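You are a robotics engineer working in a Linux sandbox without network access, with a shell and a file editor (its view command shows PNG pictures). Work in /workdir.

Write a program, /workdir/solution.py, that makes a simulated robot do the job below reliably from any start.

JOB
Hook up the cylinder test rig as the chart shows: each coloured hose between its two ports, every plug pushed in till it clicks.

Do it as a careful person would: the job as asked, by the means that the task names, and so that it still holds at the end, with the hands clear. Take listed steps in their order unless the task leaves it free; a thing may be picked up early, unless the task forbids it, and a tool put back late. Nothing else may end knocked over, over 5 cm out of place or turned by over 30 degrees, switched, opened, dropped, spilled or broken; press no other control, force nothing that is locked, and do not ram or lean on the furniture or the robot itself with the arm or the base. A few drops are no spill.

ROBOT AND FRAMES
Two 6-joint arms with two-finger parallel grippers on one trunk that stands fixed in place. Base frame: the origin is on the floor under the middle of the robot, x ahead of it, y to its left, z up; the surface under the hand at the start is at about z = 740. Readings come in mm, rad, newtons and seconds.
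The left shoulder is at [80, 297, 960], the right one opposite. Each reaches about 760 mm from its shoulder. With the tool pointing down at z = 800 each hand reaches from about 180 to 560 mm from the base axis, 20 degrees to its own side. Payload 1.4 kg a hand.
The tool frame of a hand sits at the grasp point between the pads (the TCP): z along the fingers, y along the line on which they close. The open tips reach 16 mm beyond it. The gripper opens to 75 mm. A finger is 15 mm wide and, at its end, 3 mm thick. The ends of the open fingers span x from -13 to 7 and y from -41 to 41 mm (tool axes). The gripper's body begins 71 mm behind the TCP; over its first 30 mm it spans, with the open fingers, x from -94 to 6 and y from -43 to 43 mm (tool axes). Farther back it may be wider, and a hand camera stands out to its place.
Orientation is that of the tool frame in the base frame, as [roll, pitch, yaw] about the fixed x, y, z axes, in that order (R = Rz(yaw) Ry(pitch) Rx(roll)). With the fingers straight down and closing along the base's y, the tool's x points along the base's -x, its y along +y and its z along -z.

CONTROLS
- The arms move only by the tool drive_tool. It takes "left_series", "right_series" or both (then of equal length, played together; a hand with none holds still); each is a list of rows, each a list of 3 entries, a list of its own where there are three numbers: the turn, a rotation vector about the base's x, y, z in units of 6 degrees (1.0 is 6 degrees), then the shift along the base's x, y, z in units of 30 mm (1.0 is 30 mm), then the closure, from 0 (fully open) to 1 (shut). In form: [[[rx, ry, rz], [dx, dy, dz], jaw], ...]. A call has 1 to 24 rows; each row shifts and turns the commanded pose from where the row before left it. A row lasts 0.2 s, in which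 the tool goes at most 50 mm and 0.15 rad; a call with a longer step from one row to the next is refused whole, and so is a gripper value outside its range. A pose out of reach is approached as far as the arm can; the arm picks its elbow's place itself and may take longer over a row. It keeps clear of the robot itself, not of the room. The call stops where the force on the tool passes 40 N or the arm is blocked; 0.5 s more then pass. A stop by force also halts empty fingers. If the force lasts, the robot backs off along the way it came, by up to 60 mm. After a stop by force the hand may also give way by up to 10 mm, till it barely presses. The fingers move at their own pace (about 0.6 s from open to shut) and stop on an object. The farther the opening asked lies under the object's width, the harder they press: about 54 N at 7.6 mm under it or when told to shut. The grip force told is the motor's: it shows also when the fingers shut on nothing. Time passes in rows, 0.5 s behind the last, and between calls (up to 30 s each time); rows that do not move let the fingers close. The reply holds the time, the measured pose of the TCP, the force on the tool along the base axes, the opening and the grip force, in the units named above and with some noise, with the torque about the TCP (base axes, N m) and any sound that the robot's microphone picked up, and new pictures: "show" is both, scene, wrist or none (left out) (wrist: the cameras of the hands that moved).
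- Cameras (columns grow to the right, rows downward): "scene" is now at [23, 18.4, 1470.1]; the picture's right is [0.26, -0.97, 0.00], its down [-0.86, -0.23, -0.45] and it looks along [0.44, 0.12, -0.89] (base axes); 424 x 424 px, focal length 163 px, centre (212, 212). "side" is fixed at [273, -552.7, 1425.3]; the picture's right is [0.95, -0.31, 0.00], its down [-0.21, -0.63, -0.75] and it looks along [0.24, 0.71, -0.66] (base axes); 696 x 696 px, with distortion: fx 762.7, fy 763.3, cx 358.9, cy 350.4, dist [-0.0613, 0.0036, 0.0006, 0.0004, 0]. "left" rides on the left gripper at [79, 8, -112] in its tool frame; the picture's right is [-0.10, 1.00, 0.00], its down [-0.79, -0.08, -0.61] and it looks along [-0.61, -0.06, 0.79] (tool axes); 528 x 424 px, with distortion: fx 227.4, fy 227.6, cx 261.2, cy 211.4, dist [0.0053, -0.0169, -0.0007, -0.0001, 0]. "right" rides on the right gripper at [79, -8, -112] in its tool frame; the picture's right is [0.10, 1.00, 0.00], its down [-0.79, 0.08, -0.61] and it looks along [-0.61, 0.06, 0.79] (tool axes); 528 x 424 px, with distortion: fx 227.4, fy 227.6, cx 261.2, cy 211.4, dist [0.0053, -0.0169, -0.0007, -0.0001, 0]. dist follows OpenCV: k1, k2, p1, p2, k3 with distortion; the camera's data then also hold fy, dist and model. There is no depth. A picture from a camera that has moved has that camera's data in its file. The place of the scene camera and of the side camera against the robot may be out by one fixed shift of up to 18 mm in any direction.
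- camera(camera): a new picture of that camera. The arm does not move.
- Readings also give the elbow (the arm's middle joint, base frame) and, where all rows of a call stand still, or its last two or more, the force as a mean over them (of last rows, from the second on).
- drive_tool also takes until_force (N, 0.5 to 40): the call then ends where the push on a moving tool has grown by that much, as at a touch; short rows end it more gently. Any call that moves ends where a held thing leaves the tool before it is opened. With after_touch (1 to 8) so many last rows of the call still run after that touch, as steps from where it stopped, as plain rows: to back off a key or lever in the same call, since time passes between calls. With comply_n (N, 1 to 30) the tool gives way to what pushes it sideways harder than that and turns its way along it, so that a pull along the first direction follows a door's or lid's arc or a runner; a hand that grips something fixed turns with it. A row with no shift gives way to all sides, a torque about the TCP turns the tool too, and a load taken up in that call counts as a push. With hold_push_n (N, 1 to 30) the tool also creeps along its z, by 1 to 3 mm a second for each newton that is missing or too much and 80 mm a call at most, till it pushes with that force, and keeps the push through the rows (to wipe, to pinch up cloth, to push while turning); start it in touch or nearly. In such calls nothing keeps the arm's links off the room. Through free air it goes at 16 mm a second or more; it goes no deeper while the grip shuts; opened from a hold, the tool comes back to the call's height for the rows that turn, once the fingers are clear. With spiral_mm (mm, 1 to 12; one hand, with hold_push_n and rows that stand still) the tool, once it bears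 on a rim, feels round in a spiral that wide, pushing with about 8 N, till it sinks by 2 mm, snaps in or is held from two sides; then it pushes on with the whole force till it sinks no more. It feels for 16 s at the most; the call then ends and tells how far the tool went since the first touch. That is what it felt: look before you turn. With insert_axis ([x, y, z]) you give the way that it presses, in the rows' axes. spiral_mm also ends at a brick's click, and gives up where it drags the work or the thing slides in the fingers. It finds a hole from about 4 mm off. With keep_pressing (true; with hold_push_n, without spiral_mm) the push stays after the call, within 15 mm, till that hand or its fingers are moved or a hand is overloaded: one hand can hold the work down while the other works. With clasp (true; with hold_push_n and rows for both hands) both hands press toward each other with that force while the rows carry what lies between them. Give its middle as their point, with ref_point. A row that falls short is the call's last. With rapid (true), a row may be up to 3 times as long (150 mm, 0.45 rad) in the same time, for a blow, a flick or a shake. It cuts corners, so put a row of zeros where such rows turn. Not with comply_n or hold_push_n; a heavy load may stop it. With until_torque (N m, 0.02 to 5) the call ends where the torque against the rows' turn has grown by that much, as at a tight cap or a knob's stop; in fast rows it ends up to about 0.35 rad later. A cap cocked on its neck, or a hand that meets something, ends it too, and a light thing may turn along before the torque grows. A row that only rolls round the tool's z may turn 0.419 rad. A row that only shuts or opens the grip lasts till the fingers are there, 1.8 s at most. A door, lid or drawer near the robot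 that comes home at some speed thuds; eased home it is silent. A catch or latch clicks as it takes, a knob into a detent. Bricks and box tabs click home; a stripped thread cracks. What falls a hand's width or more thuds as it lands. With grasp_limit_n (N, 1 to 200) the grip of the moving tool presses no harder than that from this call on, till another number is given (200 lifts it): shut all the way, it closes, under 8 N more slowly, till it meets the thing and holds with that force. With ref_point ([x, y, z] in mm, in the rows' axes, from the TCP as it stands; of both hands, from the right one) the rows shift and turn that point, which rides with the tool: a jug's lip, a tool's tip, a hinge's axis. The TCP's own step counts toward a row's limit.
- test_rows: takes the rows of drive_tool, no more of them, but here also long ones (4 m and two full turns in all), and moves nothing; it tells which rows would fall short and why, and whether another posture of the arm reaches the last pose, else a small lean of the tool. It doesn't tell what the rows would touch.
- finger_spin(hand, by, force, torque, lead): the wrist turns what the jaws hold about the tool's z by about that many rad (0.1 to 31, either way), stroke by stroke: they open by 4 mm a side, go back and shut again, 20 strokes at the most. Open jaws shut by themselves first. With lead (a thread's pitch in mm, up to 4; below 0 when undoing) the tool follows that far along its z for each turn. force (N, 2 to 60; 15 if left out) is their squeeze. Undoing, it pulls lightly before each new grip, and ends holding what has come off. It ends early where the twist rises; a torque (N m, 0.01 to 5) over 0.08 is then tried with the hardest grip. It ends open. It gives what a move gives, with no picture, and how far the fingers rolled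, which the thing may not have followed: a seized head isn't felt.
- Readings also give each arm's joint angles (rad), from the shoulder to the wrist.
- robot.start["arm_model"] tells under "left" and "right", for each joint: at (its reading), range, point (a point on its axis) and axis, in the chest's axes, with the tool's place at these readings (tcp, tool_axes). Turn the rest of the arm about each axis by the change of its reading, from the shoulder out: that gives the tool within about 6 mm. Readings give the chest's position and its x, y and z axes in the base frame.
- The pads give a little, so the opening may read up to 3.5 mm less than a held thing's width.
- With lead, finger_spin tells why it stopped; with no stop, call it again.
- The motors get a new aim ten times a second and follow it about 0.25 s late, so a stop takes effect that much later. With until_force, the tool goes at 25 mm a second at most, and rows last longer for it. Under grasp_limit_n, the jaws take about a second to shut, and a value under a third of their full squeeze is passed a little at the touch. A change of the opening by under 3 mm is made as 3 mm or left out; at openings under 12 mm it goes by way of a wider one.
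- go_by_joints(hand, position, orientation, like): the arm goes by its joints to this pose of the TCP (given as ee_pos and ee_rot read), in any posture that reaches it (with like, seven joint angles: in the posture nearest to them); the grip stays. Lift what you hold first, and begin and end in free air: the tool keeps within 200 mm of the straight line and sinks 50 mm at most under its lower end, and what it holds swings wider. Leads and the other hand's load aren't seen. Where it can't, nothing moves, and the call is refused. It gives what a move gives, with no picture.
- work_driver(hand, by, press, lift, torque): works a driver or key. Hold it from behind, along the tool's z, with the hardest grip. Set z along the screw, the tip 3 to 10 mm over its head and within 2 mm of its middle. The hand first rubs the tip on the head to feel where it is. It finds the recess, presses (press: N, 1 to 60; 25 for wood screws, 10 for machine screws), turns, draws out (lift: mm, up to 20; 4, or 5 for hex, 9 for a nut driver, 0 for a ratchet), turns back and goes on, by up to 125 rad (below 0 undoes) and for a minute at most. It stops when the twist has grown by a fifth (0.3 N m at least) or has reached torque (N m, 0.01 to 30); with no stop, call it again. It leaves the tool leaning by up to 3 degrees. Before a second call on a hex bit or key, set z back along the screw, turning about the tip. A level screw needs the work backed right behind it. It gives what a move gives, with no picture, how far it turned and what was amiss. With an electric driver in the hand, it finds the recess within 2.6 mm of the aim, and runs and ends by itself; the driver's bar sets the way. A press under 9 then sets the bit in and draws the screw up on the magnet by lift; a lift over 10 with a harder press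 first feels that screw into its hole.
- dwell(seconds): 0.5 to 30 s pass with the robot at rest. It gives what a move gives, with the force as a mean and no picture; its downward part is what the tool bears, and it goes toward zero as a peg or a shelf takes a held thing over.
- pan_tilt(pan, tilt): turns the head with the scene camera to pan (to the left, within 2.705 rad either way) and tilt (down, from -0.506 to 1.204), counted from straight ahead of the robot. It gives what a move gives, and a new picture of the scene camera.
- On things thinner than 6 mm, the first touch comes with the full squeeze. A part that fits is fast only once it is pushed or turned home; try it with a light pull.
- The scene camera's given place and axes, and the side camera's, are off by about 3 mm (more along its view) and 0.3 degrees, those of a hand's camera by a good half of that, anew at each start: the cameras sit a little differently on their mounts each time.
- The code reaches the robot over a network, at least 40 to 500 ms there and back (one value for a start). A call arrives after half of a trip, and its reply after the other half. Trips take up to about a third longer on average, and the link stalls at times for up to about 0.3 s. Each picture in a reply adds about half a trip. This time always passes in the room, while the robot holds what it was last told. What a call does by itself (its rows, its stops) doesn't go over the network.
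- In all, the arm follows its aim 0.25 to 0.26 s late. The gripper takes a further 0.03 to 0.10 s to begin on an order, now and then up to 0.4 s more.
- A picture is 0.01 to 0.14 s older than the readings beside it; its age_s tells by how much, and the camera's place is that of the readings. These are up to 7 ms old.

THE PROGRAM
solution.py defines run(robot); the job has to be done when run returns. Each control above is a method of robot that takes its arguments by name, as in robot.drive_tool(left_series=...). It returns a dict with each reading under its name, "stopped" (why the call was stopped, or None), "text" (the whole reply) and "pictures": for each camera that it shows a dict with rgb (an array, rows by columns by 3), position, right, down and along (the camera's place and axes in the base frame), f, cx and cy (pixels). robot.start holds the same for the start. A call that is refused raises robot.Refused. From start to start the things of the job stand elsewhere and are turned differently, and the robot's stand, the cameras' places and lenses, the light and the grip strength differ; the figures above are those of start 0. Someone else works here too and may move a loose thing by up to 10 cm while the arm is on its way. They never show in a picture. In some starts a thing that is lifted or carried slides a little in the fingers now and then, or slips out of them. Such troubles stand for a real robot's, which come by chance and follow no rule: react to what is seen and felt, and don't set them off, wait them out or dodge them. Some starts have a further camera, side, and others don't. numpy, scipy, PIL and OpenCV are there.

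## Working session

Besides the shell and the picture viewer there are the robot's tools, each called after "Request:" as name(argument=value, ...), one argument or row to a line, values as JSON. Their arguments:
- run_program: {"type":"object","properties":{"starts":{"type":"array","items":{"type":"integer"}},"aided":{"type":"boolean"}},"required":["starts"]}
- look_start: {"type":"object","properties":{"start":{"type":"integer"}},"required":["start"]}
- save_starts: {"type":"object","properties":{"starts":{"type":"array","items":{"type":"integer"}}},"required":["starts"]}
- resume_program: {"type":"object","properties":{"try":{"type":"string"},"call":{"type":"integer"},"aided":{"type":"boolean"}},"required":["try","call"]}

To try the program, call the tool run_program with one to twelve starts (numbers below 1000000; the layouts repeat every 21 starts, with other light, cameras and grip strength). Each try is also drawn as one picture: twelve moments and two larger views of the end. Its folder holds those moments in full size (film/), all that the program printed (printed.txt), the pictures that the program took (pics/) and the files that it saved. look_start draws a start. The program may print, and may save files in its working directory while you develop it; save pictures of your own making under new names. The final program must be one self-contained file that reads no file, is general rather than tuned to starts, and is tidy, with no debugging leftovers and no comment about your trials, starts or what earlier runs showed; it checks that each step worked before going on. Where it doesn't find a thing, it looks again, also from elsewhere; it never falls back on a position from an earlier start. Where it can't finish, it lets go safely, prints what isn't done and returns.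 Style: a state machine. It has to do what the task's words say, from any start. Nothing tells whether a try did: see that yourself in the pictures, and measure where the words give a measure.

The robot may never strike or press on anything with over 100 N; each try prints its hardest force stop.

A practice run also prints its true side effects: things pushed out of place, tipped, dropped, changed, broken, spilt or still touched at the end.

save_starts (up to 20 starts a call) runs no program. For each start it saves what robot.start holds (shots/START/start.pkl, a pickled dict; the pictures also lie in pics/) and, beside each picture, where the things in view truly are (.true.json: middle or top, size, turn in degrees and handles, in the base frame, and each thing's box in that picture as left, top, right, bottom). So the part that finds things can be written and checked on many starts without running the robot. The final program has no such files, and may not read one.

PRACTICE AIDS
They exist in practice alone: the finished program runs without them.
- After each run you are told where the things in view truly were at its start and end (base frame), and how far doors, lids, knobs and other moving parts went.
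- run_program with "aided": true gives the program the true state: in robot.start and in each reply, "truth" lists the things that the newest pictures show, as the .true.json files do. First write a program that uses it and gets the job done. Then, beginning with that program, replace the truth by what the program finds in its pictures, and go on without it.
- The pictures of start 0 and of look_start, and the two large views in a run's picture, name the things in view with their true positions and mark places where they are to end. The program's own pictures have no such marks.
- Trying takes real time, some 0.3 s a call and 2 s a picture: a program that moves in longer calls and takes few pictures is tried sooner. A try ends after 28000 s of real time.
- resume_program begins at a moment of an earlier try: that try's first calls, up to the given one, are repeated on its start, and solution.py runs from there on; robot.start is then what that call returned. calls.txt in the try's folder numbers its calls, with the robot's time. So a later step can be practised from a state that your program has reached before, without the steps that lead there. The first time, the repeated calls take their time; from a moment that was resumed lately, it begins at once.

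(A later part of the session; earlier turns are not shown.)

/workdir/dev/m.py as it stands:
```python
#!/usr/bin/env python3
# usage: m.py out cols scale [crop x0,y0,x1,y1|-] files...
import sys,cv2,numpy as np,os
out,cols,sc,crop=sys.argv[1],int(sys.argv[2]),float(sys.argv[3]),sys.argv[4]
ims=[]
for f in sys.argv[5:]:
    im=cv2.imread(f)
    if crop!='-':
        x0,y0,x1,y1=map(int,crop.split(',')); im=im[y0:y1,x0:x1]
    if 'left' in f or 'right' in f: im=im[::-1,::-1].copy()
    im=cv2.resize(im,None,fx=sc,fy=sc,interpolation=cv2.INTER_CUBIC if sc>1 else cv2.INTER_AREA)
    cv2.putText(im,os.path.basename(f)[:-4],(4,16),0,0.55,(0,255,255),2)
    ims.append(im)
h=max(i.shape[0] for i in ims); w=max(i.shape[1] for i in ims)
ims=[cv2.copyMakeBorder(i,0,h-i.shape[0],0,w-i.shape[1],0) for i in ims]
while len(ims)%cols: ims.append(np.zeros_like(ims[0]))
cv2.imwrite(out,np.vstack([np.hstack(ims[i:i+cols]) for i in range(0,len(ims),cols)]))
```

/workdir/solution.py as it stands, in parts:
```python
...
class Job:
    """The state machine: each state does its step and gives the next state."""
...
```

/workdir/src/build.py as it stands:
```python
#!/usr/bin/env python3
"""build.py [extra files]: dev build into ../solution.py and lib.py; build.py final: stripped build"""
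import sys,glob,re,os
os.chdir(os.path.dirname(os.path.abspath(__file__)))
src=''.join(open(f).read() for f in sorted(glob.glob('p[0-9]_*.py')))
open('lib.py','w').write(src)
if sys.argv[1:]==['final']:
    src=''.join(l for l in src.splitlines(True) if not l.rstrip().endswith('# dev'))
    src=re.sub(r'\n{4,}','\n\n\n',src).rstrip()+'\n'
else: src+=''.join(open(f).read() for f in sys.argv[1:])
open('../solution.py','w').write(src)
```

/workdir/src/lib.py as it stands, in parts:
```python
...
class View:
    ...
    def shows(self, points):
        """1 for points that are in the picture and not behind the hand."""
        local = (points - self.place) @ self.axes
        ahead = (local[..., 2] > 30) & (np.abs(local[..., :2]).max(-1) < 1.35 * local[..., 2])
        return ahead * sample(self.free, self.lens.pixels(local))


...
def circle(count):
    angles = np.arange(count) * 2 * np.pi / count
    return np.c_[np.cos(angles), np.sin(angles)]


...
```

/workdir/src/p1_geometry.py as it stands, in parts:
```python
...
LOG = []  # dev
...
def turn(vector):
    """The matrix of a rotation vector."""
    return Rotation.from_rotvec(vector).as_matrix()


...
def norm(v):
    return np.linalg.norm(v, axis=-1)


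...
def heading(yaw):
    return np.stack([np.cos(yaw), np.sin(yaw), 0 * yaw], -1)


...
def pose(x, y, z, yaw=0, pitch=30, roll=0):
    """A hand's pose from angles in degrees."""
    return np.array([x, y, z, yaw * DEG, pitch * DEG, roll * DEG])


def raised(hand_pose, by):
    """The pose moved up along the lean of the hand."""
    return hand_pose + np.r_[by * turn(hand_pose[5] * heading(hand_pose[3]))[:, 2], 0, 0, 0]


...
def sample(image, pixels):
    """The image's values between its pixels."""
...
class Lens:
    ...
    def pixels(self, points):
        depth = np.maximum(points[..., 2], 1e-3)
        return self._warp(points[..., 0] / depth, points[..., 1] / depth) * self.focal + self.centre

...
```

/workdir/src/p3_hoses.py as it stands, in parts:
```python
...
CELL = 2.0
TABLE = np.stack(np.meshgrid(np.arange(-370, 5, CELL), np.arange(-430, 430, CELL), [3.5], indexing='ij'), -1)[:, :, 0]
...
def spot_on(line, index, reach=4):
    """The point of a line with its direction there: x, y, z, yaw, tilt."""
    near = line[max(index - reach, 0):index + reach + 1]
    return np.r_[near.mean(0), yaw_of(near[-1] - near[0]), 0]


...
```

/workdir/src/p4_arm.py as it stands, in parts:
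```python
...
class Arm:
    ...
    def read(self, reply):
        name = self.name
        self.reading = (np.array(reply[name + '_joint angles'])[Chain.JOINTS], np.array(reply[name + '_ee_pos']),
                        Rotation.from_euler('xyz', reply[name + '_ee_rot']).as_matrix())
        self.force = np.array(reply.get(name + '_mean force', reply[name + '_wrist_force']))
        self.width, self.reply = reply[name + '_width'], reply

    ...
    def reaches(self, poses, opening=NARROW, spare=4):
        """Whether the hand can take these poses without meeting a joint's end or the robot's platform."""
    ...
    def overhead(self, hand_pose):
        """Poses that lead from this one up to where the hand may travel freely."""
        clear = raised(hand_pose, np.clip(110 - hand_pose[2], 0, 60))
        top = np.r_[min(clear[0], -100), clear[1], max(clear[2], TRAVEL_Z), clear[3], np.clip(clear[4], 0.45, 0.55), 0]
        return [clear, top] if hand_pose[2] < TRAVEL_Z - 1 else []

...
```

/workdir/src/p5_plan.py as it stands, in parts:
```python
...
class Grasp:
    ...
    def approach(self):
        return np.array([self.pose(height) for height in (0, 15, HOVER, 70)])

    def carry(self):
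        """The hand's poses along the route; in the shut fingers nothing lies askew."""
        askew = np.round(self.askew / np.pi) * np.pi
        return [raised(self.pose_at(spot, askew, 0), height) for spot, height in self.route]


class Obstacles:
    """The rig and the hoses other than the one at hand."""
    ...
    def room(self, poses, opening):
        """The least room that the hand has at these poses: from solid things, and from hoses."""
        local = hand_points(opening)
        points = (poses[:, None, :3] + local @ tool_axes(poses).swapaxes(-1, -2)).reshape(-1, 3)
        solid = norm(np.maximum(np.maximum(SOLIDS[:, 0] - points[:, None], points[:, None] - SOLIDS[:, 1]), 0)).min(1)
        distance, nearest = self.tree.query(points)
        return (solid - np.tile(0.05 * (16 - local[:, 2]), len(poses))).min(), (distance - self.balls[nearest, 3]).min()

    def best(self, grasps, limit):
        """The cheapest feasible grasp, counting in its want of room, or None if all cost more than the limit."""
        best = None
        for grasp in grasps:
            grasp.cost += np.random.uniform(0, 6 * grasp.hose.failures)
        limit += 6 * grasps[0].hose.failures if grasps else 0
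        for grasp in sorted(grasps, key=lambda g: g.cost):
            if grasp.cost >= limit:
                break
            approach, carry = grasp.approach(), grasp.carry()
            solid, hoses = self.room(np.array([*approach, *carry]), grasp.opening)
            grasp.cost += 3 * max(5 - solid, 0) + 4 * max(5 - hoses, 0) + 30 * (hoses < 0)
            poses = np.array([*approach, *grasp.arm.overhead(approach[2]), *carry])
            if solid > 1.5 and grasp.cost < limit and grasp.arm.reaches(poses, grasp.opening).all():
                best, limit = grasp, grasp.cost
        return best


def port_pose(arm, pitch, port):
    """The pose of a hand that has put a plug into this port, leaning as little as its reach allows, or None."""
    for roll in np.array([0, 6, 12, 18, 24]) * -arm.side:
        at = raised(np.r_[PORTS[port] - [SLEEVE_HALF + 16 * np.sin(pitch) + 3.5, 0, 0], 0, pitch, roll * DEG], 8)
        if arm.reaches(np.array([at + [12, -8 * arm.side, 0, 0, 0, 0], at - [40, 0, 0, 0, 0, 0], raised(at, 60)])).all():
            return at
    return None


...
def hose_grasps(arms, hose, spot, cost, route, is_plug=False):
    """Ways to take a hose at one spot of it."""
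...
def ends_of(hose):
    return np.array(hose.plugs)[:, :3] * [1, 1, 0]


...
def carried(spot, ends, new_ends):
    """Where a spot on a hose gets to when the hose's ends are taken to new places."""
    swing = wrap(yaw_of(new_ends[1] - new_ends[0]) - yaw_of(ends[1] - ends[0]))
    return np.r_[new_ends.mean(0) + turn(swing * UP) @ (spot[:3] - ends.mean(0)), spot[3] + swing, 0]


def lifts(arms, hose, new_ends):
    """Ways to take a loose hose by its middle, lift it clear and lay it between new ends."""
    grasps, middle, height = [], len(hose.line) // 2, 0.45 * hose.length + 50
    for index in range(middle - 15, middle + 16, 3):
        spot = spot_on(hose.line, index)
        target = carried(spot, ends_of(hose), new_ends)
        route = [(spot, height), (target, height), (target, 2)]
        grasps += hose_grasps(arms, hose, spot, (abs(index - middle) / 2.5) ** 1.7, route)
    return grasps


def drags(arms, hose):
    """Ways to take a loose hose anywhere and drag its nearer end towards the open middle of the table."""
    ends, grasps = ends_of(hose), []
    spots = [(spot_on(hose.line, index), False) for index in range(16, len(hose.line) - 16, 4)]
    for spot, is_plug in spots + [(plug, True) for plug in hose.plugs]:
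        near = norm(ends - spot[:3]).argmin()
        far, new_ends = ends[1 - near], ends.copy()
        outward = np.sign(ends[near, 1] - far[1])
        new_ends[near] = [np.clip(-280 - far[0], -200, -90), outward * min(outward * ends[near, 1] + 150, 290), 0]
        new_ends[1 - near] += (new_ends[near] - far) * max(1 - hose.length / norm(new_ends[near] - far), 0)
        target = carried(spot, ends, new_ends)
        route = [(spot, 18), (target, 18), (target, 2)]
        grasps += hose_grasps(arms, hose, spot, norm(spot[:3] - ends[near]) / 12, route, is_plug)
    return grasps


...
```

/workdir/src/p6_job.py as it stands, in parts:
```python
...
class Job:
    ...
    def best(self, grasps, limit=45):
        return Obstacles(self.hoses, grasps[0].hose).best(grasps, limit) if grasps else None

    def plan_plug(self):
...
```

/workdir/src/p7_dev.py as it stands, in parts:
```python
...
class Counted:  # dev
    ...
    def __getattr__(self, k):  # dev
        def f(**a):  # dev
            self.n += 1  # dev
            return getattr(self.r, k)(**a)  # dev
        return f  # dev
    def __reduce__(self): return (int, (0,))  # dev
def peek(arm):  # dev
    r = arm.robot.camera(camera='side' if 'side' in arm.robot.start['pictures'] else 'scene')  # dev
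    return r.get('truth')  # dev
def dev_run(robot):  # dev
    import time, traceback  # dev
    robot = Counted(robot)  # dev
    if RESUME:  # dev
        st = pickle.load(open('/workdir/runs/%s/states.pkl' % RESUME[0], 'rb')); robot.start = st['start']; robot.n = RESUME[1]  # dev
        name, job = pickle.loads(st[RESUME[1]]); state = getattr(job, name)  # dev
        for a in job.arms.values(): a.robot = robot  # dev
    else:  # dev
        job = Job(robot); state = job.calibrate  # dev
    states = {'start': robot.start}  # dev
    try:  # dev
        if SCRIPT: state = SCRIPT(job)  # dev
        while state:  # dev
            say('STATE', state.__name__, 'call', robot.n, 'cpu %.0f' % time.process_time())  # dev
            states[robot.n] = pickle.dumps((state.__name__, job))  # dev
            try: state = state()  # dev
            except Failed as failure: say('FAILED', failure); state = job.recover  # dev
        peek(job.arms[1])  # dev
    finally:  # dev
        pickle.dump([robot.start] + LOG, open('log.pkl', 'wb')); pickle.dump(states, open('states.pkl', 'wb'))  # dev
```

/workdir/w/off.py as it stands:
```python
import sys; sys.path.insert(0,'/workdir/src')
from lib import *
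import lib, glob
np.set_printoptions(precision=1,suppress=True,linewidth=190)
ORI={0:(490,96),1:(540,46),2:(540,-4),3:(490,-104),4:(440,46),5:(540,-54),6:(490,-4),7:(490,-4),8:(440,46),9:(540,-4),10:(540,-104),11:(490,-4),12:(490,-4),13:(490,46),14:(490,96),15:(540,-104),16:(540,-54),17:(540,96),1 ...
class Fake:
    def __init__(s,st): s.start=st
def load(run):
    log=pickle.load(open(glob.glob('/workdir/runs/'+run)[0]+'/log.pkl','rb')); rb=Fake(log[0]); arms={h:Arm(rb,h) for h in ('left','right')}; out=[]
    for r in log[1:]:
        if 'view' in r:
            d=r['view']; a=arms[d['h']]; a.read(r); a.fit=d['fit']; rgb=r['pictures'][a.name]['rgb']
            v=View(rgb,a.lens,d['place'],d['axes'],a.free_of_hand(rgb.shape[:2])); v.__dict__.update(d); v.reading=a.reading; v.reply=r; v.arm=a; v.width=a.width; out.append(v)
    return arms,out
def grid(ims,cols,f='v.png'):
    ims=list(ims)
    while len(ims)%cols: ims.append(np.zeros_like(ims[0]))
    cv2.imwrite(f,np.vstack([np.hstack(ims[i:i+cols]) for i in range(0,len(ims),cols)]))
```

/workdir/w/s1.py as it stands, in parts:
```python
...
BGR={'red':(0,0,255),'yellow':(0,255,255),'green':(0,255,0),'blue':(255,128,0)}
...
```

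```bash
cd /workdir/src; python3 - <<'E'
s=open('p1_geometry.py').read()
s=s.replace("    return hand_pose + np.r_[by * turn(hand_pose[5] * heading(hand_pose[3]))[:, 2], 0, 0, 0]",
"""    yaw, roll = hand_pose[3], hand_pose[5]
    return hand_pose + by * np.array([np.sin(roll) * np.sin(yaw), -np.sin(roll) * np.cos(yaw), np.cos(roll), 0, 0, 0])""")
open('p1_geometry.py','w').write(s)
s=open('p5_plan.py').read()
a,b=s.index("    def best(self, grasps, limit)"),s.index("def port_pose")
s=s[:a]+'''    def best(self, grasps, limit):
        """The cheapest feasible grasp, counting in its want of room, or None if all cost more than the limit."""
        best, feasible = None, []
        for arm, opening in {(grasp.arm, grasp.opening) for grasp in grasps}:
            alike = [grasp for grasp in grasps if (grasp.arm, grasp.opening) == (arm, opening) and grasp.cost < limit]
            poses = np.array([[*grasp.approach(), *grasp.carry(), *arm.overhead(grasp.pose())] for grasp in alike])
            if alike:
                reached = arm.reaches(poses.reshape(-1, 6), opening).reshape(len(alike), -1).all(1)
                feasible += [grasp for grasp, ok in zip(alike, reached) if ok]
        for grasp in sorted(feasible, key=lambda g: g.cost):
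            if grasp.cost >= limit:
                break
            solid, hoses = self.room(np.array([*grasp.approach(), *grasp.carry()]), grasp.opening)
            grasp.cost += 3 * max(5 - solid, 0) + 4 * max(5 - hoses, 0) + 30 * (hoses < 0)
            if solid > 1.5 and grasp.cost < limit:
                best, limit = grasp, grasp.cost
        return best


'''+s[b:]
a,b=s.index("    grasps, middle, height = [], len"),s.index("def drags")
s=s[:a]+'''    grasps, middle, clear = [], len(hose.line) // 2, 0.45 * hose.length + 50
    for index, height in product(range(middle - 16, middle + 17, 4), (clear, 0.85 * clear, 0.7 * clear)):
        spot = spot_on(hose.line, index)
        target = carried(spot, ends_of(hose), new_ends)
        route = [(spot, height), (target, height), (target, 2)]
        grasps += hose_grasps(arms, hose, spot, (abs(index - middle) / 2.5) ** 1.7 + 50 * (1 - height / clear), route)
    return grasps


'''+s[b:]
open('p5_plan.py','w').write(s)
s=open('p6_job.py').read()
s=s.replace('''        return Obstacles(self.hoses, grasps[0].hose).best(grasps, limit) if grasps else None
''','''        """The best of these grasps of one hose; the more has failed with it, the more the choice is varied."""
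        if not grasps:
            return None
        hose = grasps[0].hose
        for grasp in grasps:
            grasp.cost += np.random.uniform(0, 8 * hose.failures)
        return Obstacles(self.hoses, hose).best(grasps, limit + 8 * hose.failures)
''')
open('p6_job.py','w').write(s)
E
./build.py; cd ../w; (OMP_NUM_THREADS=1 timeout 570 python3 sim.py 0 1 2 3 4 5 6 7 8 9 > a.txt; cp v.png va.png) & (OMP_NUM_THREADS=1 timeout 570 python3 sim.py 10 11 12 13 14 15 16 17 18 19 20 > b.txt); wait; cat a.txt b.txt
```

```text
0 (490, 96)  yp:11 rp br:9 rp B1 B2 yp gr:14 G1:37 G2:11 rr:21 yr_r Y1 Y2 R1 R2 10s
1 (540, 46)  gp yp rp br_r:9 B1 B2 yp gr:14 G1:26 G2 rr yr_r Y1 Y2 R1 R2 11s
2 (540, -4)  gp rp yp:17 B1_y:28 B2 rp gr:14 G1:24 G2 rp yr Y1 Y2 rr R1 R2 11s
3 (490, -104)  yp:22 rp B1 B2 yp:13 gr:14 G1:25 G2:11 rr_y yr_r Y1 Y2 R1 R2 9s
4 (440, 46)  gD gD gD rD rD rD br_g B1 B2 rp:14 yp_b:18 gD_b gD gD G1 gS G2:11 rp:13 yr_r Y1 Y2:9 rr R1 R2:9 82s
5 (540, -54)  gp yp:22 rp B1_r B2 yp:14 gr:14 G1:24 G2 rr yr_r Y1 Y2 R1 R2 11s
6 (490, -4)  gp yp br B1 B2 yp gr:14 G1:24 G2:11 rr yr_r Y1 Y2 R1 R2 10s
7 (490, -4)  gp yp rp:34 B1_r:11 B2 yp gr:14 G1:24 G2:11 rr yr_r Y1 Y2 R1 R2 10s
8 (440, 46)  rD yD yD yD rD rD br_r B1 B2 rp yp_b:20 gr:28 G1:26 gS G2:11 rr yr_r Y1 Y2:9 R1 R2:9 84s
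9 (540, -4)  gp yp rp:11 B1_r B2 yp gr:14 G1:24 G2 rr yr_r Y1 Y2 R1 R2 11s
10 (540, -104)  gp yp rp br_r B1 B2 yp gr:14 G1:24 G2 rr yr_r Y1 Y2 R1 R2 11s
11 (490, -4)  gp:14 rp yp br_y B1 B2 rp gr:14 G1:24 G2:11 rp yr Y1 Y2 rr R1 R2 12s
12 (490, -4)  gp rp_g br yp B1 B2 rp gr:14 G1:25 G2:11 rp yr Y1 Y2 rr R1 R2 12s
13 (490, 46)  yp rp br_r B1 B2 yp gr:14 G1:24 G2:11 rr yr_r Y1 Y2 R1 R2 9s
14 (490, 96)  gp yp:15 rp br:35 B1 B2 yp gr:14 G1:36 G2:11 rr:21 yr_r Y1 Y2 R1 R2 11s
15 (540, -104)  gp yp:14 rp B1_r B2 yp gr:14 G1:24 G2 rr yr_r Y1 Y2 R1 R2 10s
16 (540, -54)  gp yp:11 rp:13 br_r B1 B2 yp:14 gr:14 G1:24 G2 rr yr_r Y1 Y2 R1 R2 11s
17 (540, 96)  gp yp rp B1_r B2 yp gr:18 G1:37 G2 rr:23 yr_r Y1 Y2 R1 R2 9s
18 (540, 96)  gp yp br:16 rp B1 B2 yp gr:18 G1:37 G2 rr:23 yr_r Y1 Y2 R1 R2 11s
19 (490, -54)  gp yp:11 rp br:16 B1 B2 yp gr:14 G1:24 G2:11 rr yr_r Y1 Y2 R1 R2 11s
20 (440, -54)  gD gD gD yD yD yD rD rD:18 rD br_gyr:32 B1 B2 rp_b:23 gD_b gD gD G1 gS G2:11 rp:14 yr_br:11 Y1 Y2:9 rr R1 R2:9 71s
```

Request:
run_program(
  starts=[7],
)

```text
start 7: the program crashed; ended at 0 s after 0 calls; force stops 0; side effects: none; picture: runs/019_start7/film.png
truly, at the start (base frame, mm): red air hose middle [472.0, 46.0, 744.0]; red hose plug middle [473.0, 202.0, 747.0], turned 0.0 degrees; red hose plug middle [472.0, -110.0, 747.0], turned 1.0 degrees; yellow air hose middle [383.0, -64.0, 744.0]; yellow hose plug middle [427.0, 85.0, 747.0], turned -17.0 degrees; yellow hose plug middle [339.0, -214.0, 747.0], turned 163.0 degrees; green air hose middle [257.0, 12.0, 744.0]; green hose plug middle [283.0, 166.0, 747.0], turned 168.0 degrees; green hose plug middle [231.0, -142.0, 747.0], turned -9.0 degrees; blue air hose middle [338.0, -61.0, 744.0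]; blue hose plug middle [375.0, 157.0, 747.0], turned -10.0 degrees; blue hose plug middle [300.0, -279.0, 747.0], turned -10.0 degrees; teal mailer right inner wall middle [333.0, 406.0, 741.0], turned to 0.0 degrees (shut 90.0, open 0.0); steel tyre middle [403.0, -370.0, 752.0], turned -90.0 degrees; teal mailer right wall top middle [333.0, 435.0, 741.0], turned to 0.0 degrees (shut 90.0, open 0.0); teal mailer right outer wall middle [333.0, 465.0, 741.0], turned to -0.0 degrees (shut 90.0, open 0.0)
truly, at the end (base frame, mm): red air hose middle [472.0, 46.0, 744.0]; red hose plug middle [473.0, 202.0, 747.0], turned 0.0 degrees; red hose plug middle [472.0, -110.0, 747.0], turned 1.0 degrees; yellow air hose middle [383.0, -64.0, 744.0]; yellow hose plug middle [427.0, 85.0, 747.0], turned -17.0 degrees; yellow hose plug middle [339.0, -214.0, 747.0], turned 163.0 degrees; green air hose middle [257.0, 12.0, 744.0]; green hose plug middle [283.0, 166.0, 747.0], turned 168.0 degrees; green hose plug middle [231.0, -142.0, 747.0], turned -9.0 degrees; blue air hose middle [338.0, -61.0, 744.0]; blue hose plug middle [375.0, 157.0, 747.0], turned -10.0 degrees; blue hose plug middle [300.0, -279.0, 747.0], turned -10.0 degrees; teal mailer right inner wall middle [333.0, 406.0, 741.0], turned to 0.0 degrees (shut 90.0, open 0.0); steel tyre middle [403.0, -370.0, 752.0], turned -90.0 degrees; teal mailer right wall top middle [333.0, 435.0, 741.0], turned to 0.0 degrees (shut 90.0, open 0.0); teal mailer right outer wall middle [333.0, 465.0, 741.0], turned to -0.0 degrees (shut 90.0, open 0.0)
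truly, parts that move: teal mailer right inner wall turns from 90 (shut) to 0 (open) degrees: 0 at the start, 0 to 0 on the way, 0 at the end; teal mailer right wall top turns from 90 (shut) to 0 (open) degrees: 0 at the start, 0 to 0 on the way, 0 at the end; teal mailer right outer wall turns from 90 (shut) to 0 (open) degrees: -0 at the start, -0 to -0 on the way, -0 at the end
Traceback (most recent call last):
  File "solution.py", line 1421, in run
    return dev_run(robot)  # dev
  File "solution.py", line 1460, in dev_run
    states[robot.n] = pickle.dumps((state.__name__, job))  # dev
                      ~~~~~~~~~~~~^^^^^^^^^^^^^^^^^^^^^^^
_pickle.PicklingError: Can't pickle <class '<run_path>.Job'>: import of module '<run_path>' failed
```

```bash
cd /workdir/src; python3 - <<'E'
s=open('p7_dev.py').read()
s=s.replace("def peek(arm):","""def dumps(o):  # dev
    import io; f = io.BytesIO(); p = pickle.Pickler(f)  # dev
    p.persistent_id = lambda x: x.__name__ if isinstance(x, type) and x.__module__ == Job.__module__ else None  # dev
    p.dump(o); return f.getvalue()  # dev
def loads(b):  # dev
    import io  # dev
    class U(pickle.Unpickler):  # dev
        def persistent_load(self, n): return globals()[n]  # dev
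    return U(io.BytesIO(b)).load()  # dev
def peek(arm):""").replace("pickle.loads(st","loads(st").replace("pickle.dumps((state","dumps((state")
open('p7_dev.py','w').write(s)
E
./build.py; cd ..; python3 - <<'E'
import runpy,pickle
g=runpy.run_path('solution.py'); G=g['dumps'].__globals__
class F: start=pickle.load(open('runs/017_start7/log.pkl','rb'))[0]; Refused=Exception
j=g['Job'](g['Counted'](F())); b=g['dumps'](j); print(len(b)); print(g['loads'](b).hoses[0].colour)
E
```

```text
3350119
blue
```

```bash
cd /workdir/src; df -h /workdir | tail -1; du -sh ../runs; head -8 ../runs/017_start7/calls.txt | cut -c1-200; python3 - <<'E'
s=open('p7_dev.py').read()
s=s.replace("def peek(arm):","Arm.__getstate__ = lambda self: {k: v for k, v in self.__dict__.items() if k != 'reply'}  # dev\ndef peek(arm):")
s=s.replace("        pickle.dump([robot.start] + LOG","        for r in LOG: r.pop('pictures', None)  # dev\n        pickle.dump([robot.start] + LOG")
s=s.replace("            return getattr(self.r, k)(**a)  # dev","            r = getattr(self.r, k)(**a); r['n'] = self.n; return r  # dev")
open('p7_dev.py','w').write(s)
s=open('../w/off.py').read()
s=s.replace("log=pickle.load(open(glob.glob('/workdir/runs/'+run)[0]+'/log.pkl','rb'))","D=glob.glob('/workdir/runs/'+run)[0]; log=pickle.load(open(D+'/log.pkl','rb')); pics=[f for f in sorted(glob.glob(D+'/pics/*_left.png')+glob.glob(D+'/pics/*_right.png'),key=lambda f:int(f.split('/')[-1].split('_')[0]))][2:]")
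s=s.replace("rgb=r['pictures'][a.name]['rgb']","rgb=r['pictures'][a.name]['rgb'] if 'pictures' in r else cv2.imread(pics[len(out)])[...,::-1].copy()")
open('../w/off.py','w').write(s)
E
./build.py
```

```text
/dev/vda        252G  2.5G   79G   3% /
810M	../runs
1 2.9 s drive_tool
2 4.7 s drive_tool
3 5.8 s drive_tool
4 8.4 s drive_tool
5 9.5 s drive_tool
6 11.7 s drive_tool
7 12.8 s drive_tool
8 15.5 s drive_tool
```

Request:
run_program(
  starts=[7],
)

```text
start 7: the program ran to its end; ended at 650 s after 403 calls; force stops 3, the hardest at 40 N; side effects: yellow hose b on the floor; picture: runs/020_start7/film.png
truly, at the start (base frame, mm): red air hose middle [472.0, 46.0, 744.0]; red hose plug middle [473.0, 202.0, 747.0], turned 0.0 degrees; red hose plug middle [472.0, -110.0, 747.0], turned 1.0 degrees; yellow air hose middle [383.0, -64.0, 744.0]; yellow hose plug middle [427.0, 85.0, 747.0], turned -17.0 degrees; yellow hose plug middle [339.0, -214.0, 747.0], turned 163.0 degrees; green air hose middle [257.0, 12.0, 744.0]; green hose plug middle [283.0, 166.0, 747.0], turned 168.0 degrees; green hose plug middle [231.0, -142.0, 747.0], turned -9.0 degrees; blue air hose middle [338.0, -61.0, 744.0]; blue hose plug middle [375.0, 157.0, 747.0], turned -10.0 degrees; blue hose plug middle [300.0, -279.0, 747.0], turned -10.0 degrees; teal mailer right inner wall middle [333.0, 406.0, 741.0], turned to 0.0 degrees (shut 90.0, open 0.0); steel tyre middle [403.0, -370.0, 752.0], turned -90.0 degrees; teal mailer right wall top middle [333.0, 435.0, 741.0], turned to 0.0 degrees (shut 90.0, open 0.0); teal mailer right outer wall middle [333.0, 465.0, 741.0], turned to -0.0 degrees (shut 90.0, open 0.0)
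truly, at the end (base frame, mm): red air hose middle [218.0, 169.0, 745.0]; red hose plug middle [213.0, 325.0, 748.0], turned 147.0 degrees; red hose plug middle [222.0, 13.0, 749.0], turned 51.0 degrees; yellow air hose middle [10.0, 200.0, 92.0]; green air hose middle [224.0, -132.0, 748.0]; green hose plug middle [193.0, 21.0, 748.0], turned 14.0 degrees; green hose plug middle [262.0, -283.0, 748.0], turned -167.0 degrees; blue air hose middle [352.0, -97.0, 753.0]; blue hose plug middle [381.0, 101.0, 747.0], turned 156.0 degrees; blue hose plug middle [469.0, -231.0, 782.0], turned -83.0 degrees; teal mailer right outer wall middle [333.0, 465.0, 741.0], turned to -0.0 degrees (shut 90.0, open 0.0); teal mailer right front ear middle [251.0, 470.0, 741.0], turned to -0.0 degrees (shut 90.0, open 0.0); teal mailer middle [333.0, 585.0, 741.0], turned -90.0 degrees; flanged inner race middle [348.0, -450.0, 758.0], turned -90.0 degrees; teal mailer front wall middle [250.0, 585.0, 741.0], turned to 0.0 degrees (shut 90.0, open 0.0); teal mailer right wall top middle [333.0, 435.0, 741.0], turned to 0.0 degrees (shut 90.0, open 0.0)
truly, parts that move: teal mailer right inner wall turns from 90 (shut) to 0 (open) degrees: 0 at the start, 0 to 0 on the way, 0 at the end; teal mailer right wall top turns from 90 (shut) to 0 (open) degrees: 0 at the start, 0 to 0 on the way, 0 at the end; teal mailer right outer wall turns from 90 (shut) to 0 (open) degrees: -0 at the start, -0 to -0 on the way, -0 at the end; teal mailer right front ear turns from 90 (shut) to 0 (open) degrees: -0 at the start, -0 to -0 on the way, -0 at the end; teal mailer front wall turns from 90 (shut) to 0 (open) degrees: 0 at the start, 0 to 0 on the way, 0 at the end
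Not done: the blue hose is not plugged into port A.
Not done: the green hose is not plugged into port 1.
Not done: the green hose is not plugged into port B.
Not done: the yellow hose is not plugged into port OUT.
Not done: the yellow hose is not plugged into port P.
Not done: the red hose is not plugged into port AIR.
Not done: the red hose is not plugged into port IN.
```

```bash
cd /workdir/w; cat > lg.sh <<'E'
#!/bin/bash
# brief log
f=$(ls -d /workdir/runs/$1*|head -1)/out.txt
grep -vE '^(left|right) move|^  view|^   plug |^   press|^   in hand|STATE (survey|choose)' $f | sed -E 's/ +/ /g; s/\[ /[/g; s/\. / /g; s/\.\]/]/g' | cut -c1-${2:-150}
E
chmod +x lg.sh; ./lg.sh 020 | grep -vE '^ (blue|green|yellow|red) [01]' | head -120
cat > sv.py <<'E'
# sv.py run [first last cols k]: top views of the surveys
from s1 import *
run=sys.argv[1]; arms,V=load(run+'*'); ims=[]; idx=[i for i,v in enumerate(V) if 'survey' in v.reply]
a,b=(int(sys.argv[2]),int(sys.argv[3])) if len(sys.argv)>3 else (0,99); cols=int(sys.argv[4]) if len(sys.argv)>4 else 4; k=float(sys.argv[5]) if len(sys.argv)>5 else 0.9
for n,i in list(enumerate(idx))[a:b]:
    im=0; tot=1e-9
    for v in V[i-1:i+1]:
        w=v.shows(TABLE)*(300/norm(TABLE-v.place))**12; im=im+w[...,None]*sample(v.rgb,v.pixels(TABLE)); tot=tot+w
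    im=cv2.resize(np.clip((im/tot[...,None])[...,::-1],0,255).astype(np.uint8),None,fx=k,fy=k,interpolation=cv2.INTER_CUBIC)
    px=lambda p:(((p[...,:2]-TABLE[0,0,:2])/CELL+.5)*k)[...,::-1].astype(np.int32)
    for c,s,l,pl in V[i].reply['survey']:
        if l is not None:
            for p in l[::6]: im[tuple(np.clip(px(p)[::-1],0,np.array(im.shape[:2])-1))]=255
            if s<2:
                for p in pl[s:]: cv2.circle(im,tuple(map(int,px(p[:3]))),int(8*k),BGR[c],1)
    im=im[::-1,::-1].copy(); cv2.putText(im,'%d c%d'%(n,V[i].reply['n']),(3,im.shape[0]-4),0,.45,(255,255,255)); ims.append(im)
print(len(idx)); grid(ims,cols)
E
python3 sv.py 020
```

```text
STATE calibrate call 0 cpu 1
CHOOSE blue 0 slant 76 dist 397
 clear? green gain 8.5 best 1.1 [-260 -284 -260 24]
 clear? yellow gain 10.9 best 3.4 [-260 324 -260 16]
 clear? red gain 5.4 best 3.4 [-260 324 -260 16]
 plan plan_clearing green [array([-263.7, -124.9, 16.5, -80.8])]
STATE carry call 26 cpu 5
TAKE left green hose [-234 21.2 14.5 -90 17 0 ] 22 askew 180 cost 2 [184.8 65.3]
 found [0 0 0 -4 0] drift [1.8 0.6 -1 ]
 grip 4.7 dz 3.0 F [-0.5 0.2 8.9]
CHOOSE blue 0 slant 76 dist 397
 clear? yellow gain 11.0 best 3.3 [-260 324 -260 16]
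 clear? red gain 5.8 best 3.4 [-260 324 -260 16]
 plan plan_clearing yellow [array([-260.8, 176.1, 16.5, -80 ])]
STATE carry call 46 cpu 7
TAKE left yellow hose [-104.5 -55.7 14.5 -96 17 0 ] 22 askew 0 cost 0 [56.1 26.7]
 found [0.5 -0.1 0 -4 0 ] drift [0.1 1 -1.5]
 grip 4.7 dz 0.4 F [-0.1 -0.5 7.9]
CHOOSE blue 0 slant 76 dist 397
 clear? red gain 5.4 best 3.4 [-260 324 -260 16]
 plan plan_clearing red [array([-265.3, 214.4, 16.5, -90 ])]
STATE carry call 70 cpu 10
TAKE left red hose [-27.6 93.3 17.4 -90 17 14 ] 22 askew 0 cost 27 [3.9 67.7]
 found [1.5 0 0 8 0 ] drift [-0 0 0]
 grip 4.4 dz -4.1 F [-5.1 1.4 9.3]
CHOOSE blue 0 slant 77 dist 397
 plan plan_plug blue []
STATE plug call 98 cpu 11
TAKE right blue plug [-188.2 -261.6 14.7 -84.9 33 0 ] 28 askew 15 cost 15 [56.2 14.1]
 found [-3.1 -0.9 -0.7 1.4 -1 ] drift [0 0 0]
 grip 13.5 dz 1.7 F [-1.2 0.4 6.5]
 held [-38.6 -228.3 41.1 -0.4 0.9] moved [4.1 -0 0.1 -0.2 0 ] quality 0.38 drift [0.4 0.2 0.3]
 aim 2 (0, 0) tip [-2.8 -0.2 -0.2]
CHOOSE blue 1 slant 70 dist 364
 plan plan_plug blue []
STATE plug call 143 cpu 12
TAKE right blue plug [-147.2 102.9 14.7 74 33 0 ] 28 askew 0 cost 0 [99.8 74.4]
 found [1 0.8 -0.8 -0 -0.4] drift [-0.6 -0.2 -1.5]
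 grip 13.5 dz 2.4 F [-1.2 -1.9 7.3]
 held [-39.2 1.7 38.9 0.2 -0.3] moved [7 0.7 -0.1 0 0.2] quality 0.40 drift [-1.2 0 -0.2]
 aim A (0, 0) tip [-2.9 0.7 1.2]
 held [-43.4 -2.5 40.6 -0.2 0.1] moved [1 -0 0 -0.2 0.3] quality 0.39 drift [0 -1.7 -1.4]
 aim A (0, 2) tip [-2.5 -1 0.5]
 held [-45.6 -0.5 37 -0.5 -0.2] moved [0.6 -0.1 -0 -0.2 0.5] quality 0.31 drift [-0.7 -1.1 -1 ]
 aim A (0, -2) tip [-3.1 1.6 0.8]
 SHORT stopped in row 4 (right hand): the force on the tool passed its limit at 40 N (the readings are from after the stop); the commanded pose is now
FAILED the right arm was held up
STATE recover call 222 cpu 13
CHOOSE blue 1 slant 67 dist 377
 plan plan_plug blue []
STATE plug call 228 cpu 14
TAKE right blue plug [-172.9 105.5 14.7 86 33 0 ] 28 askew 0 cost 0 [123.1 72.7]
 found [1 2.3 -0.9 1.8 -0.4] drift [0.6 0.4 -1.3]
 grip 13.5 dz 1.3 F [-1 -3.1 10.4]
 held [-42 0.7 39.1 -0.3 0.9] moved [4.3 0.4 0 -0.3 0.4] quality 0.45 drift [-1.1 0.1 -0.2]
 aim A (0, 0) tip [-3 -0.3 0.7]
 held [-43.6 -0.6 40.5 0.2 -0.5] moved [1.3 0 -0 -0.2 0.4] quality 0.44 drift [-0.3 -1.2 -0.7]
 aim A (0, 2) tip [-3.9 -0.5 0.1]
 held [-39.4 -0.1 38.4 -0.9 0.6] moved [3.7 0.1 0 -0.5 0.5] quality 0.34 drift [0.1 -1.5 -0.8]
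 aim A (0, -2) tip [-4 -0.4 -0.1]
 held [-42.6 3.3 40.1 -0.2 0.2] moved [2.7 0.1 0 -0.2 0.3] quality 0.31 drift [-0 -1 -0.7]
 aim A (2, 0) tip [-2.5 0.2 1.4]
 held [-43.9 -2.7 39.8 -0.1 0.3] moved [1.9 -0.4 0 -0.1 0.4] quality 0.33 drift [0.2 -1.4 -0.9]
 aim A (-2, 0) tip [-0 0.7 2 ]
 SHORT stopped in row 4 (right hand): the force on the tool passed its limit at 40 N (the readings are from after the stop); the commanded pose is now
FAILED the right arm was held up
STATE recover call 354 cpu 16
CHOOSE blue 1 slant 66 dist 379
 plan plan_plug blue []
STATE plug call 360 cpu 16
TAKE right blue plug [-175.3 105.7 14.5 90 39 0 ] 28 askew 0 cost 6 [122.1 68.5]
 found [0.4 0.7 -0.9 -1.4 -1.5] drift [-0.3 0.1 -1.3]
 grip 13.5 dz 0.9 F [-2.1 -3.3 4 ]
 held [-38.1 -0.3 36.7 -0.5 0.9] moved [8.2 0.4 0.1 0 0.4] quality 0.36 drift [-1 0.3 -1.3]
 aim A (0, 0) tip [-3.4 0.9 0.9]
 SHORT stopped in row 4 (right hand): the force on the tool passed its limit at 40 N (the readings are from after the stop); the commanded pose is now
FAILED the right arm was held up
STATE recover call 399 cpu 17
STATE finish call 401 cpu 17
7
```

View /workdir/w/v.png

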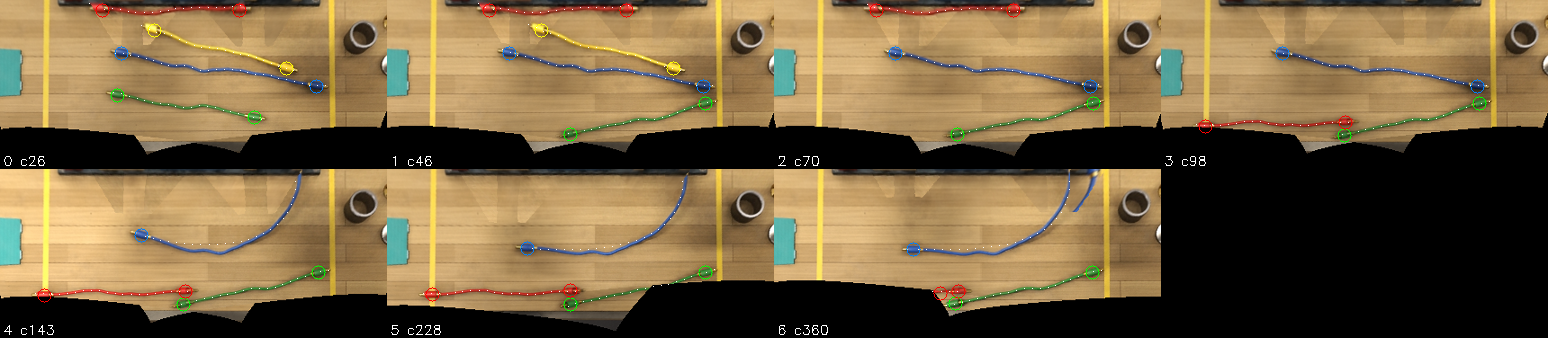

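```bash
cd /workdir/runs/020_start7; ls pics | grep side.png | tr '\n' ' '; cd pics; ../../../dev/m.py /workdir/w/v.png 4 0.55 - $(ls *_side.png | tail -n +2); cd ..; awk '/STATE plug call 143/,/STATE recover call 222/' out.txt | sed -E 's/ +/ /g' | cut -c1-150 | tail -n +14
```

```text
000_side.png 051_side.png 082_side.png 115_side.png 142_side.png 190_side.png 286_side.png 425_side.png 451_side.png right move [-145.8 103. 16.5 74. 33. 0. ] err [-1.1 0.1 0.7 0.2 -0.5 0.6] F [-0.7 -2.1 8.9] w 28.6
 grip 13.5 dz 2.4 F [-1.2 -1.9 7.3]
 in hand [11.9 0. -9.6]
right move [-60.1 0. 49.6 0. 33. 0. ] err [-2.6 -0.3 -1. 0.3 -0.6 0. ] F [-2.1 -2.3 1.5] w 13.3
right move [-57.1 0. 49.6 0. 33. 0. ] err [-1.5 0.4 -0.5 0.3 -0.4 0.1] F [-3.1 -2.5 0.5] w 13.3
right move [-57.1 0. 49.6 0. 33. 0. ] err [-0.9 -0.6 -0.6 0.1 -0.3 0. ] F [-1. -1. -0.1] w 13.3
right move [-57.1 0. 49.6 0. 33. 0. ] err [ 0.6 0.6 -0.3 0.3 -0.2 0.2] F [-3. -2.2 1.2] w 13.3
 view #27 right ports 5 edges 227 innov [-1.3 0.4 0.3] [-0.1 0.3 -0.1]
 held [-39.2 1.7 38.9 0.2 -0.3] moved [ 7. 0.7 -0.1 0. 0.2] quality 0.40 drift [-1.2 0. -0.2]
right move [-59.9 -0.6 49.9 0. 33. 0. ] err [ 0.4 0.3 -2.8 0.3 -0.6 0. ] F [2.3 1.9 0. ] w 13.3
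right move [-59.9 -0.6 49.9 0. 33. 0. ] err [-0.9 -0.8 -2.6 0.2 -0.3 0.1] F [ 1.8 2.1 -1.9] w 13.5
right move [-59.9 -0.6 49.9 0. 33. 0. ] err [-0.1 0.1 -0.7 0.3 -0.1 0.3] F [ 1.2 1. -2.2] w 13.5
right move [-56.9 -0.6 49.9 0. 33. 0. ] err [2.1 3.1 3. 0.1 0.5 0.8] F [-1.8 -1.9 -0.7] w 13.5
right move [-56.9 -0.6 49.9 0. 33. 0. ] err [0.1 0.4 0.9 0.2 0. 0.5] F [-1.8 -0.7 0.1] w 13.5
right move [-56.9 -0.6 49.9 0. 33. 0. ] err [0.1 0.7 1. 0.1 0.3 0.2] F [-2. -2.5 0.6] w 13.5
 aim A (0, 0) tip [-2.9 0.7 1.2]
 press 3 tip [ 5.4 -1.6 5.6] [-0.8 34.7 -0. ] F [-2.2 -1.8 0.5] w 13.5 []
 press 6 tip [ 8.6 -3.4 2.7] [-0.7 33.5 -0.6] F [-7.6 -0.1 2.9] w 13.5 []
 press 9 tip [ 9.4 -4.2 2.4] [-0.5 33.4 -1. ] F [-12.4 -1.3 3.9] w 13.5 []
 press 12 tip [10.3 -4.7 2.3] [-0.5 33.4 -1. ] F [-15.6 -1. 3.5] w 13.5 []
 press 15 tip [11.6 -5.6 2.6] [-0.6 33.3 -1.1] F [-19.2 -2.1 4.2] w 13.5 []
 press 18 tip [12.5 -6.1 2.8] [-0.5 33.2 -1.4] F [-22.4 -2.1 5. ] w 13.5 []
 press 21 tip [13.3 -6.8 3. ] [-0.5 33.2 -1.4] F [-25.6 -1.5 5.3] w 13.5 []
 press 24 tip [14.3 -7.9 3.2] [-0.7 33.2 -1.5] F [-24.8 2.4 6.9] w 13.5 []
 press 27 tip [15. -8.3 3.3] [-0.7 33.2 -1.5] F [-30.8 -0.6 6.7] w 13.5 []
 press 30 tip [15.7 -8.7 3.3] [-0.8 33. -1.5] F [-33.6 -0.2 7.2] w 13.5 []
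 press 33 tip [16.7 -9.3 3.7] [-0.9 33. -1.6] F [-37.2 -2. 7.2] w 13.5 []
 press 8 tip [10.3 -4.1 -0.9] [ 0.3 31.4 -1.3] F [-15.6 -1.4 5.9] w 13.5 []
 press 0 tip [ 9.2 0.7 -1.7] [ 0.6 32.8 0.1] F [ 1.3 2.9 -0. ] w 13.5 []
right move [-62.9 -0.6 51.9 0. 33. 0. ] err [-0.5 -3.2 -3.5 0.7 -0.4 -1. ] F [ 1.1 0.5 -1.3] w 13.5
right move [-62.9 -0.6 51.9 0. 33. 0. ] err [-0.4 -0.5 -0.1 0.2 0.1 -0.5] F [ 2.4 1.6 -1.4] w 13.5
 view #28 right ports 5 edges 226 innov [ 0.3 -1. -1. ] [-0.3 0.3 -0.3]
 held [-43.4 -2.5 40.6 -0.2 0.1] moved [ 1. -0. 0. -0.2 0.3] quality 0.39 drift [ 0. -1.7 -1.4]
right move [-62.1 1.4 53. 0. 33. 0. ] err [1.2 1.3 1.2 0.3 0.4 0. ] F [-0.9 -1.4 -1.6] w 13.5
right move [-62.1 1.4 53. 0. 33. 0. ] err [ 0.3 -0.1 0.2 0.1 0.2 -0.2] F [ 1.4 0.9 -1.2] w 13.5
right move [-59.1 1.4 53. 0. 33. 0. ] err [ 0.4 0.3 2.3 -0. 0.5 0. ] F [-2.3 -1.6 -0.4] w 13.5
right move [-59.1 1.4 53. 0. 33. 0. ] err [ 0.3 0.1 1.9 -0. 0.4 -0. ] F [-1.2 -0.7 0.8] w 13.5
right move [-59.1 1.4 53. 0. 33. 0. ] err [ 0.5 -0.9 0.3 -0.1 0.2 -0.1] F [-1. -2.1 1. ] w 13.5
 aim A (0, 2) tip [-2.5 -1. 0.5]
 press 3 tip [ 4.4 -0.7 3.3] [-0.7 34.2 0.2] F [-2. -1.8 0.3] w 13.5 []
 press 6 tip [11.1 -2.1 4.4] [-1.3 34.6 -0.2] F [-7.6 -2.3 1.6] w 13.5 []
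 press 9 tip [12.5 -3.6 2.7] [-1.1 33.3 -0.5] F [-13.6 -1.9 5. ] w 13.5 []
 press 12 tip [13.6 -4.3 3.2] [-1. 33.1 -0.6] F [-17.2 -1.2 7. ] w 13.5 []
 press 15 tip [14.2 -4.9 3.3] [-1. 32.9 -1. ] F [-20.6 -2.1 7.8] w 13.5 []
 press 18 tip [15.1 -5.4 3.3] [-1. 33. -1.1] F [-19.7 1.4 8.9] w 13.5 []
 press 21 tip [15.9 -6.3 4. ] [-0.9 33. -1.2] F [-26.3 -2.2 7. ] w 13.5 []
 press 24 tip [17. -6.9 4.2] [-0.9 33. -1.2] F [-27.8 -1. 7.3] w 13.5 []
 press 27 tip [18.1 -7.7 3.9] [-1.1 33. -1.4] F [-32.1 -1.8 8.9] w 13.5 []
 press 30 tip [18.5 -8.4 4.3] [-1.1 33.1 -1.5] F [-32.5 0.4 8.5] w 13.5 []
 press 33 tip [19.3 -8.5 4.1] [-1.3 33. -1.6] F [-35.3 -0.9 8.6] w 13.5 []
 press 8 tip [13.1 -4.1 1. ] [-0.3 31.9 -1.3] F [-16.8 -0.7 10.6] w 13.5 []
 press 0 tip [ 9.9 -1.5 0.6] [ 0.1 32.3 -0.7] F [-3.5 1.3 8.5] w 13.5 []
right move [-65.1 1.4 49. 0. 33. 0. ] err [-2.2 -3.1 -4.1 -0.1 -0.6 -1.3] F [ 2. 1.3 -1.2] w 13.5
right move [-65.1 1.4 49. 0. 33. 0. ] err [-0.3 -1.6 -0.8 -0.3 -0.2 -0.7] F [ 1.2 1.4 -1.2] w 13.5
right move [-65.1 1.4 49. 0. 33. 0. ] err [-0.2 -1.2 -1.1 -0.2 -0.3 -0.3] F [ 1. 1.2 -1.6] w 13.5
 view #29 right ports 4 edges 223 innov [-0.4 -0.7 -0.3] [-0.3 0.4 -0.1]
 held [-45.6 -0.5 37. -0.5 -0.2] moved [ 0.6 -0.1 -0. -0.2 0.5] quality 0.31 drift [-0.7 -1.1 -1. ]
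right move [-62. 0.8 48.6 0. 33. 0. ] err [-0.7 -0.3 0.3 -0.4 -0.3 -0.1] F [-2. -0.1 -1. ] w 13.5
right move [-62. 0.8 48.6 0. 33. 0. ] err [ 0.3 1.2 0.6 -0.3 0.1 0.3] F [-0.7 0.6 -0.9] w 13.5
right move [-62. 0.8 48.6 0. 33. 0. ] err [ 0.5 0.9 0.5 -0.3 0.1 0.3] F [0.3 1.2 0.1] w 13.5
right move [-59. 0.8 48.6 0. 33. 0. ] err [ 0.3 0.1 1.6 -0.3 0.1 0.4] F [-2.7 -1.7 0.7] w 13.5
right move [-59. 0.8 48.6 0. 33. 0. ] err [ 0.4 1.4 1.4 -0.1 0.2 0.5] F [-0.9 -0.8 0.7] w 13.5
right move [-59. 0.8 48.6 0. 33. 0. ] err [-0.1 1.5 0.5 -0.1 0.3 0.5] F [0.1 0.5 1.1] w 13.5
 aim A (0, -2) tip [-3.1 1.6 0.8]
 press 3 tip [5.8 1.5 4.3] [-0.6 34.6 0.9] F [-2.3 -2.1 0.4] w 13.5 []
 press 6 tip [11.2 1.4 5.2] [-0.1 34.3 0.2] F [-10.9 -2.5 6.2] w 13.5 []
 press 9 tip [12.8 -0.1 4.8] [-0. 33.3 0.1] F [-17.3 -2. 10.7] w 13.5 []
 press 12 tip [13.7 -0.8 4.8] [ 0.1 33.1 -0.3] F [-17.7 0.7 11.5] w 13.5 []
 press 15 tip [14.4 -1.4 4.6] [ 0. 33. -0.3] F [-23.1 -2.2 12.4] w 13.5 []
 press 18 tip [15.4 -2.3 4.8] [-0.1 33. -0.4] F [-22.2 1.8 12.3] w 13.5 []
 press 21 tip [16.3 -2.8 4.9] [-0.2 33. -0.6] F [-28.8 -2.6 11.8] w 13.5 []
 press 24 tip [17.2 -3.5 4.8] [-0.2 32.9 -0.6] F [-30.4 -1.2 10.6] w 13.5 []
 press 27 tip [18.1 -3.8 4.9] [-0.3 32.9 -0.7] F [-33.8 -1.7 12.3] w 13.5 []
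 press 30 tip [19.5 -4.8 5.1] [-0.5 32.9 -0.8] F [-37.6 -2. 11.9] w 13.5 []
 SHORT stopped in row 4 (right hand): the force on the tool passed its limit at 40 N (the readings are from after the stop); the commanded pose is now
FAILED the right arm was held up
STATE recover call 222 cpu 13
```

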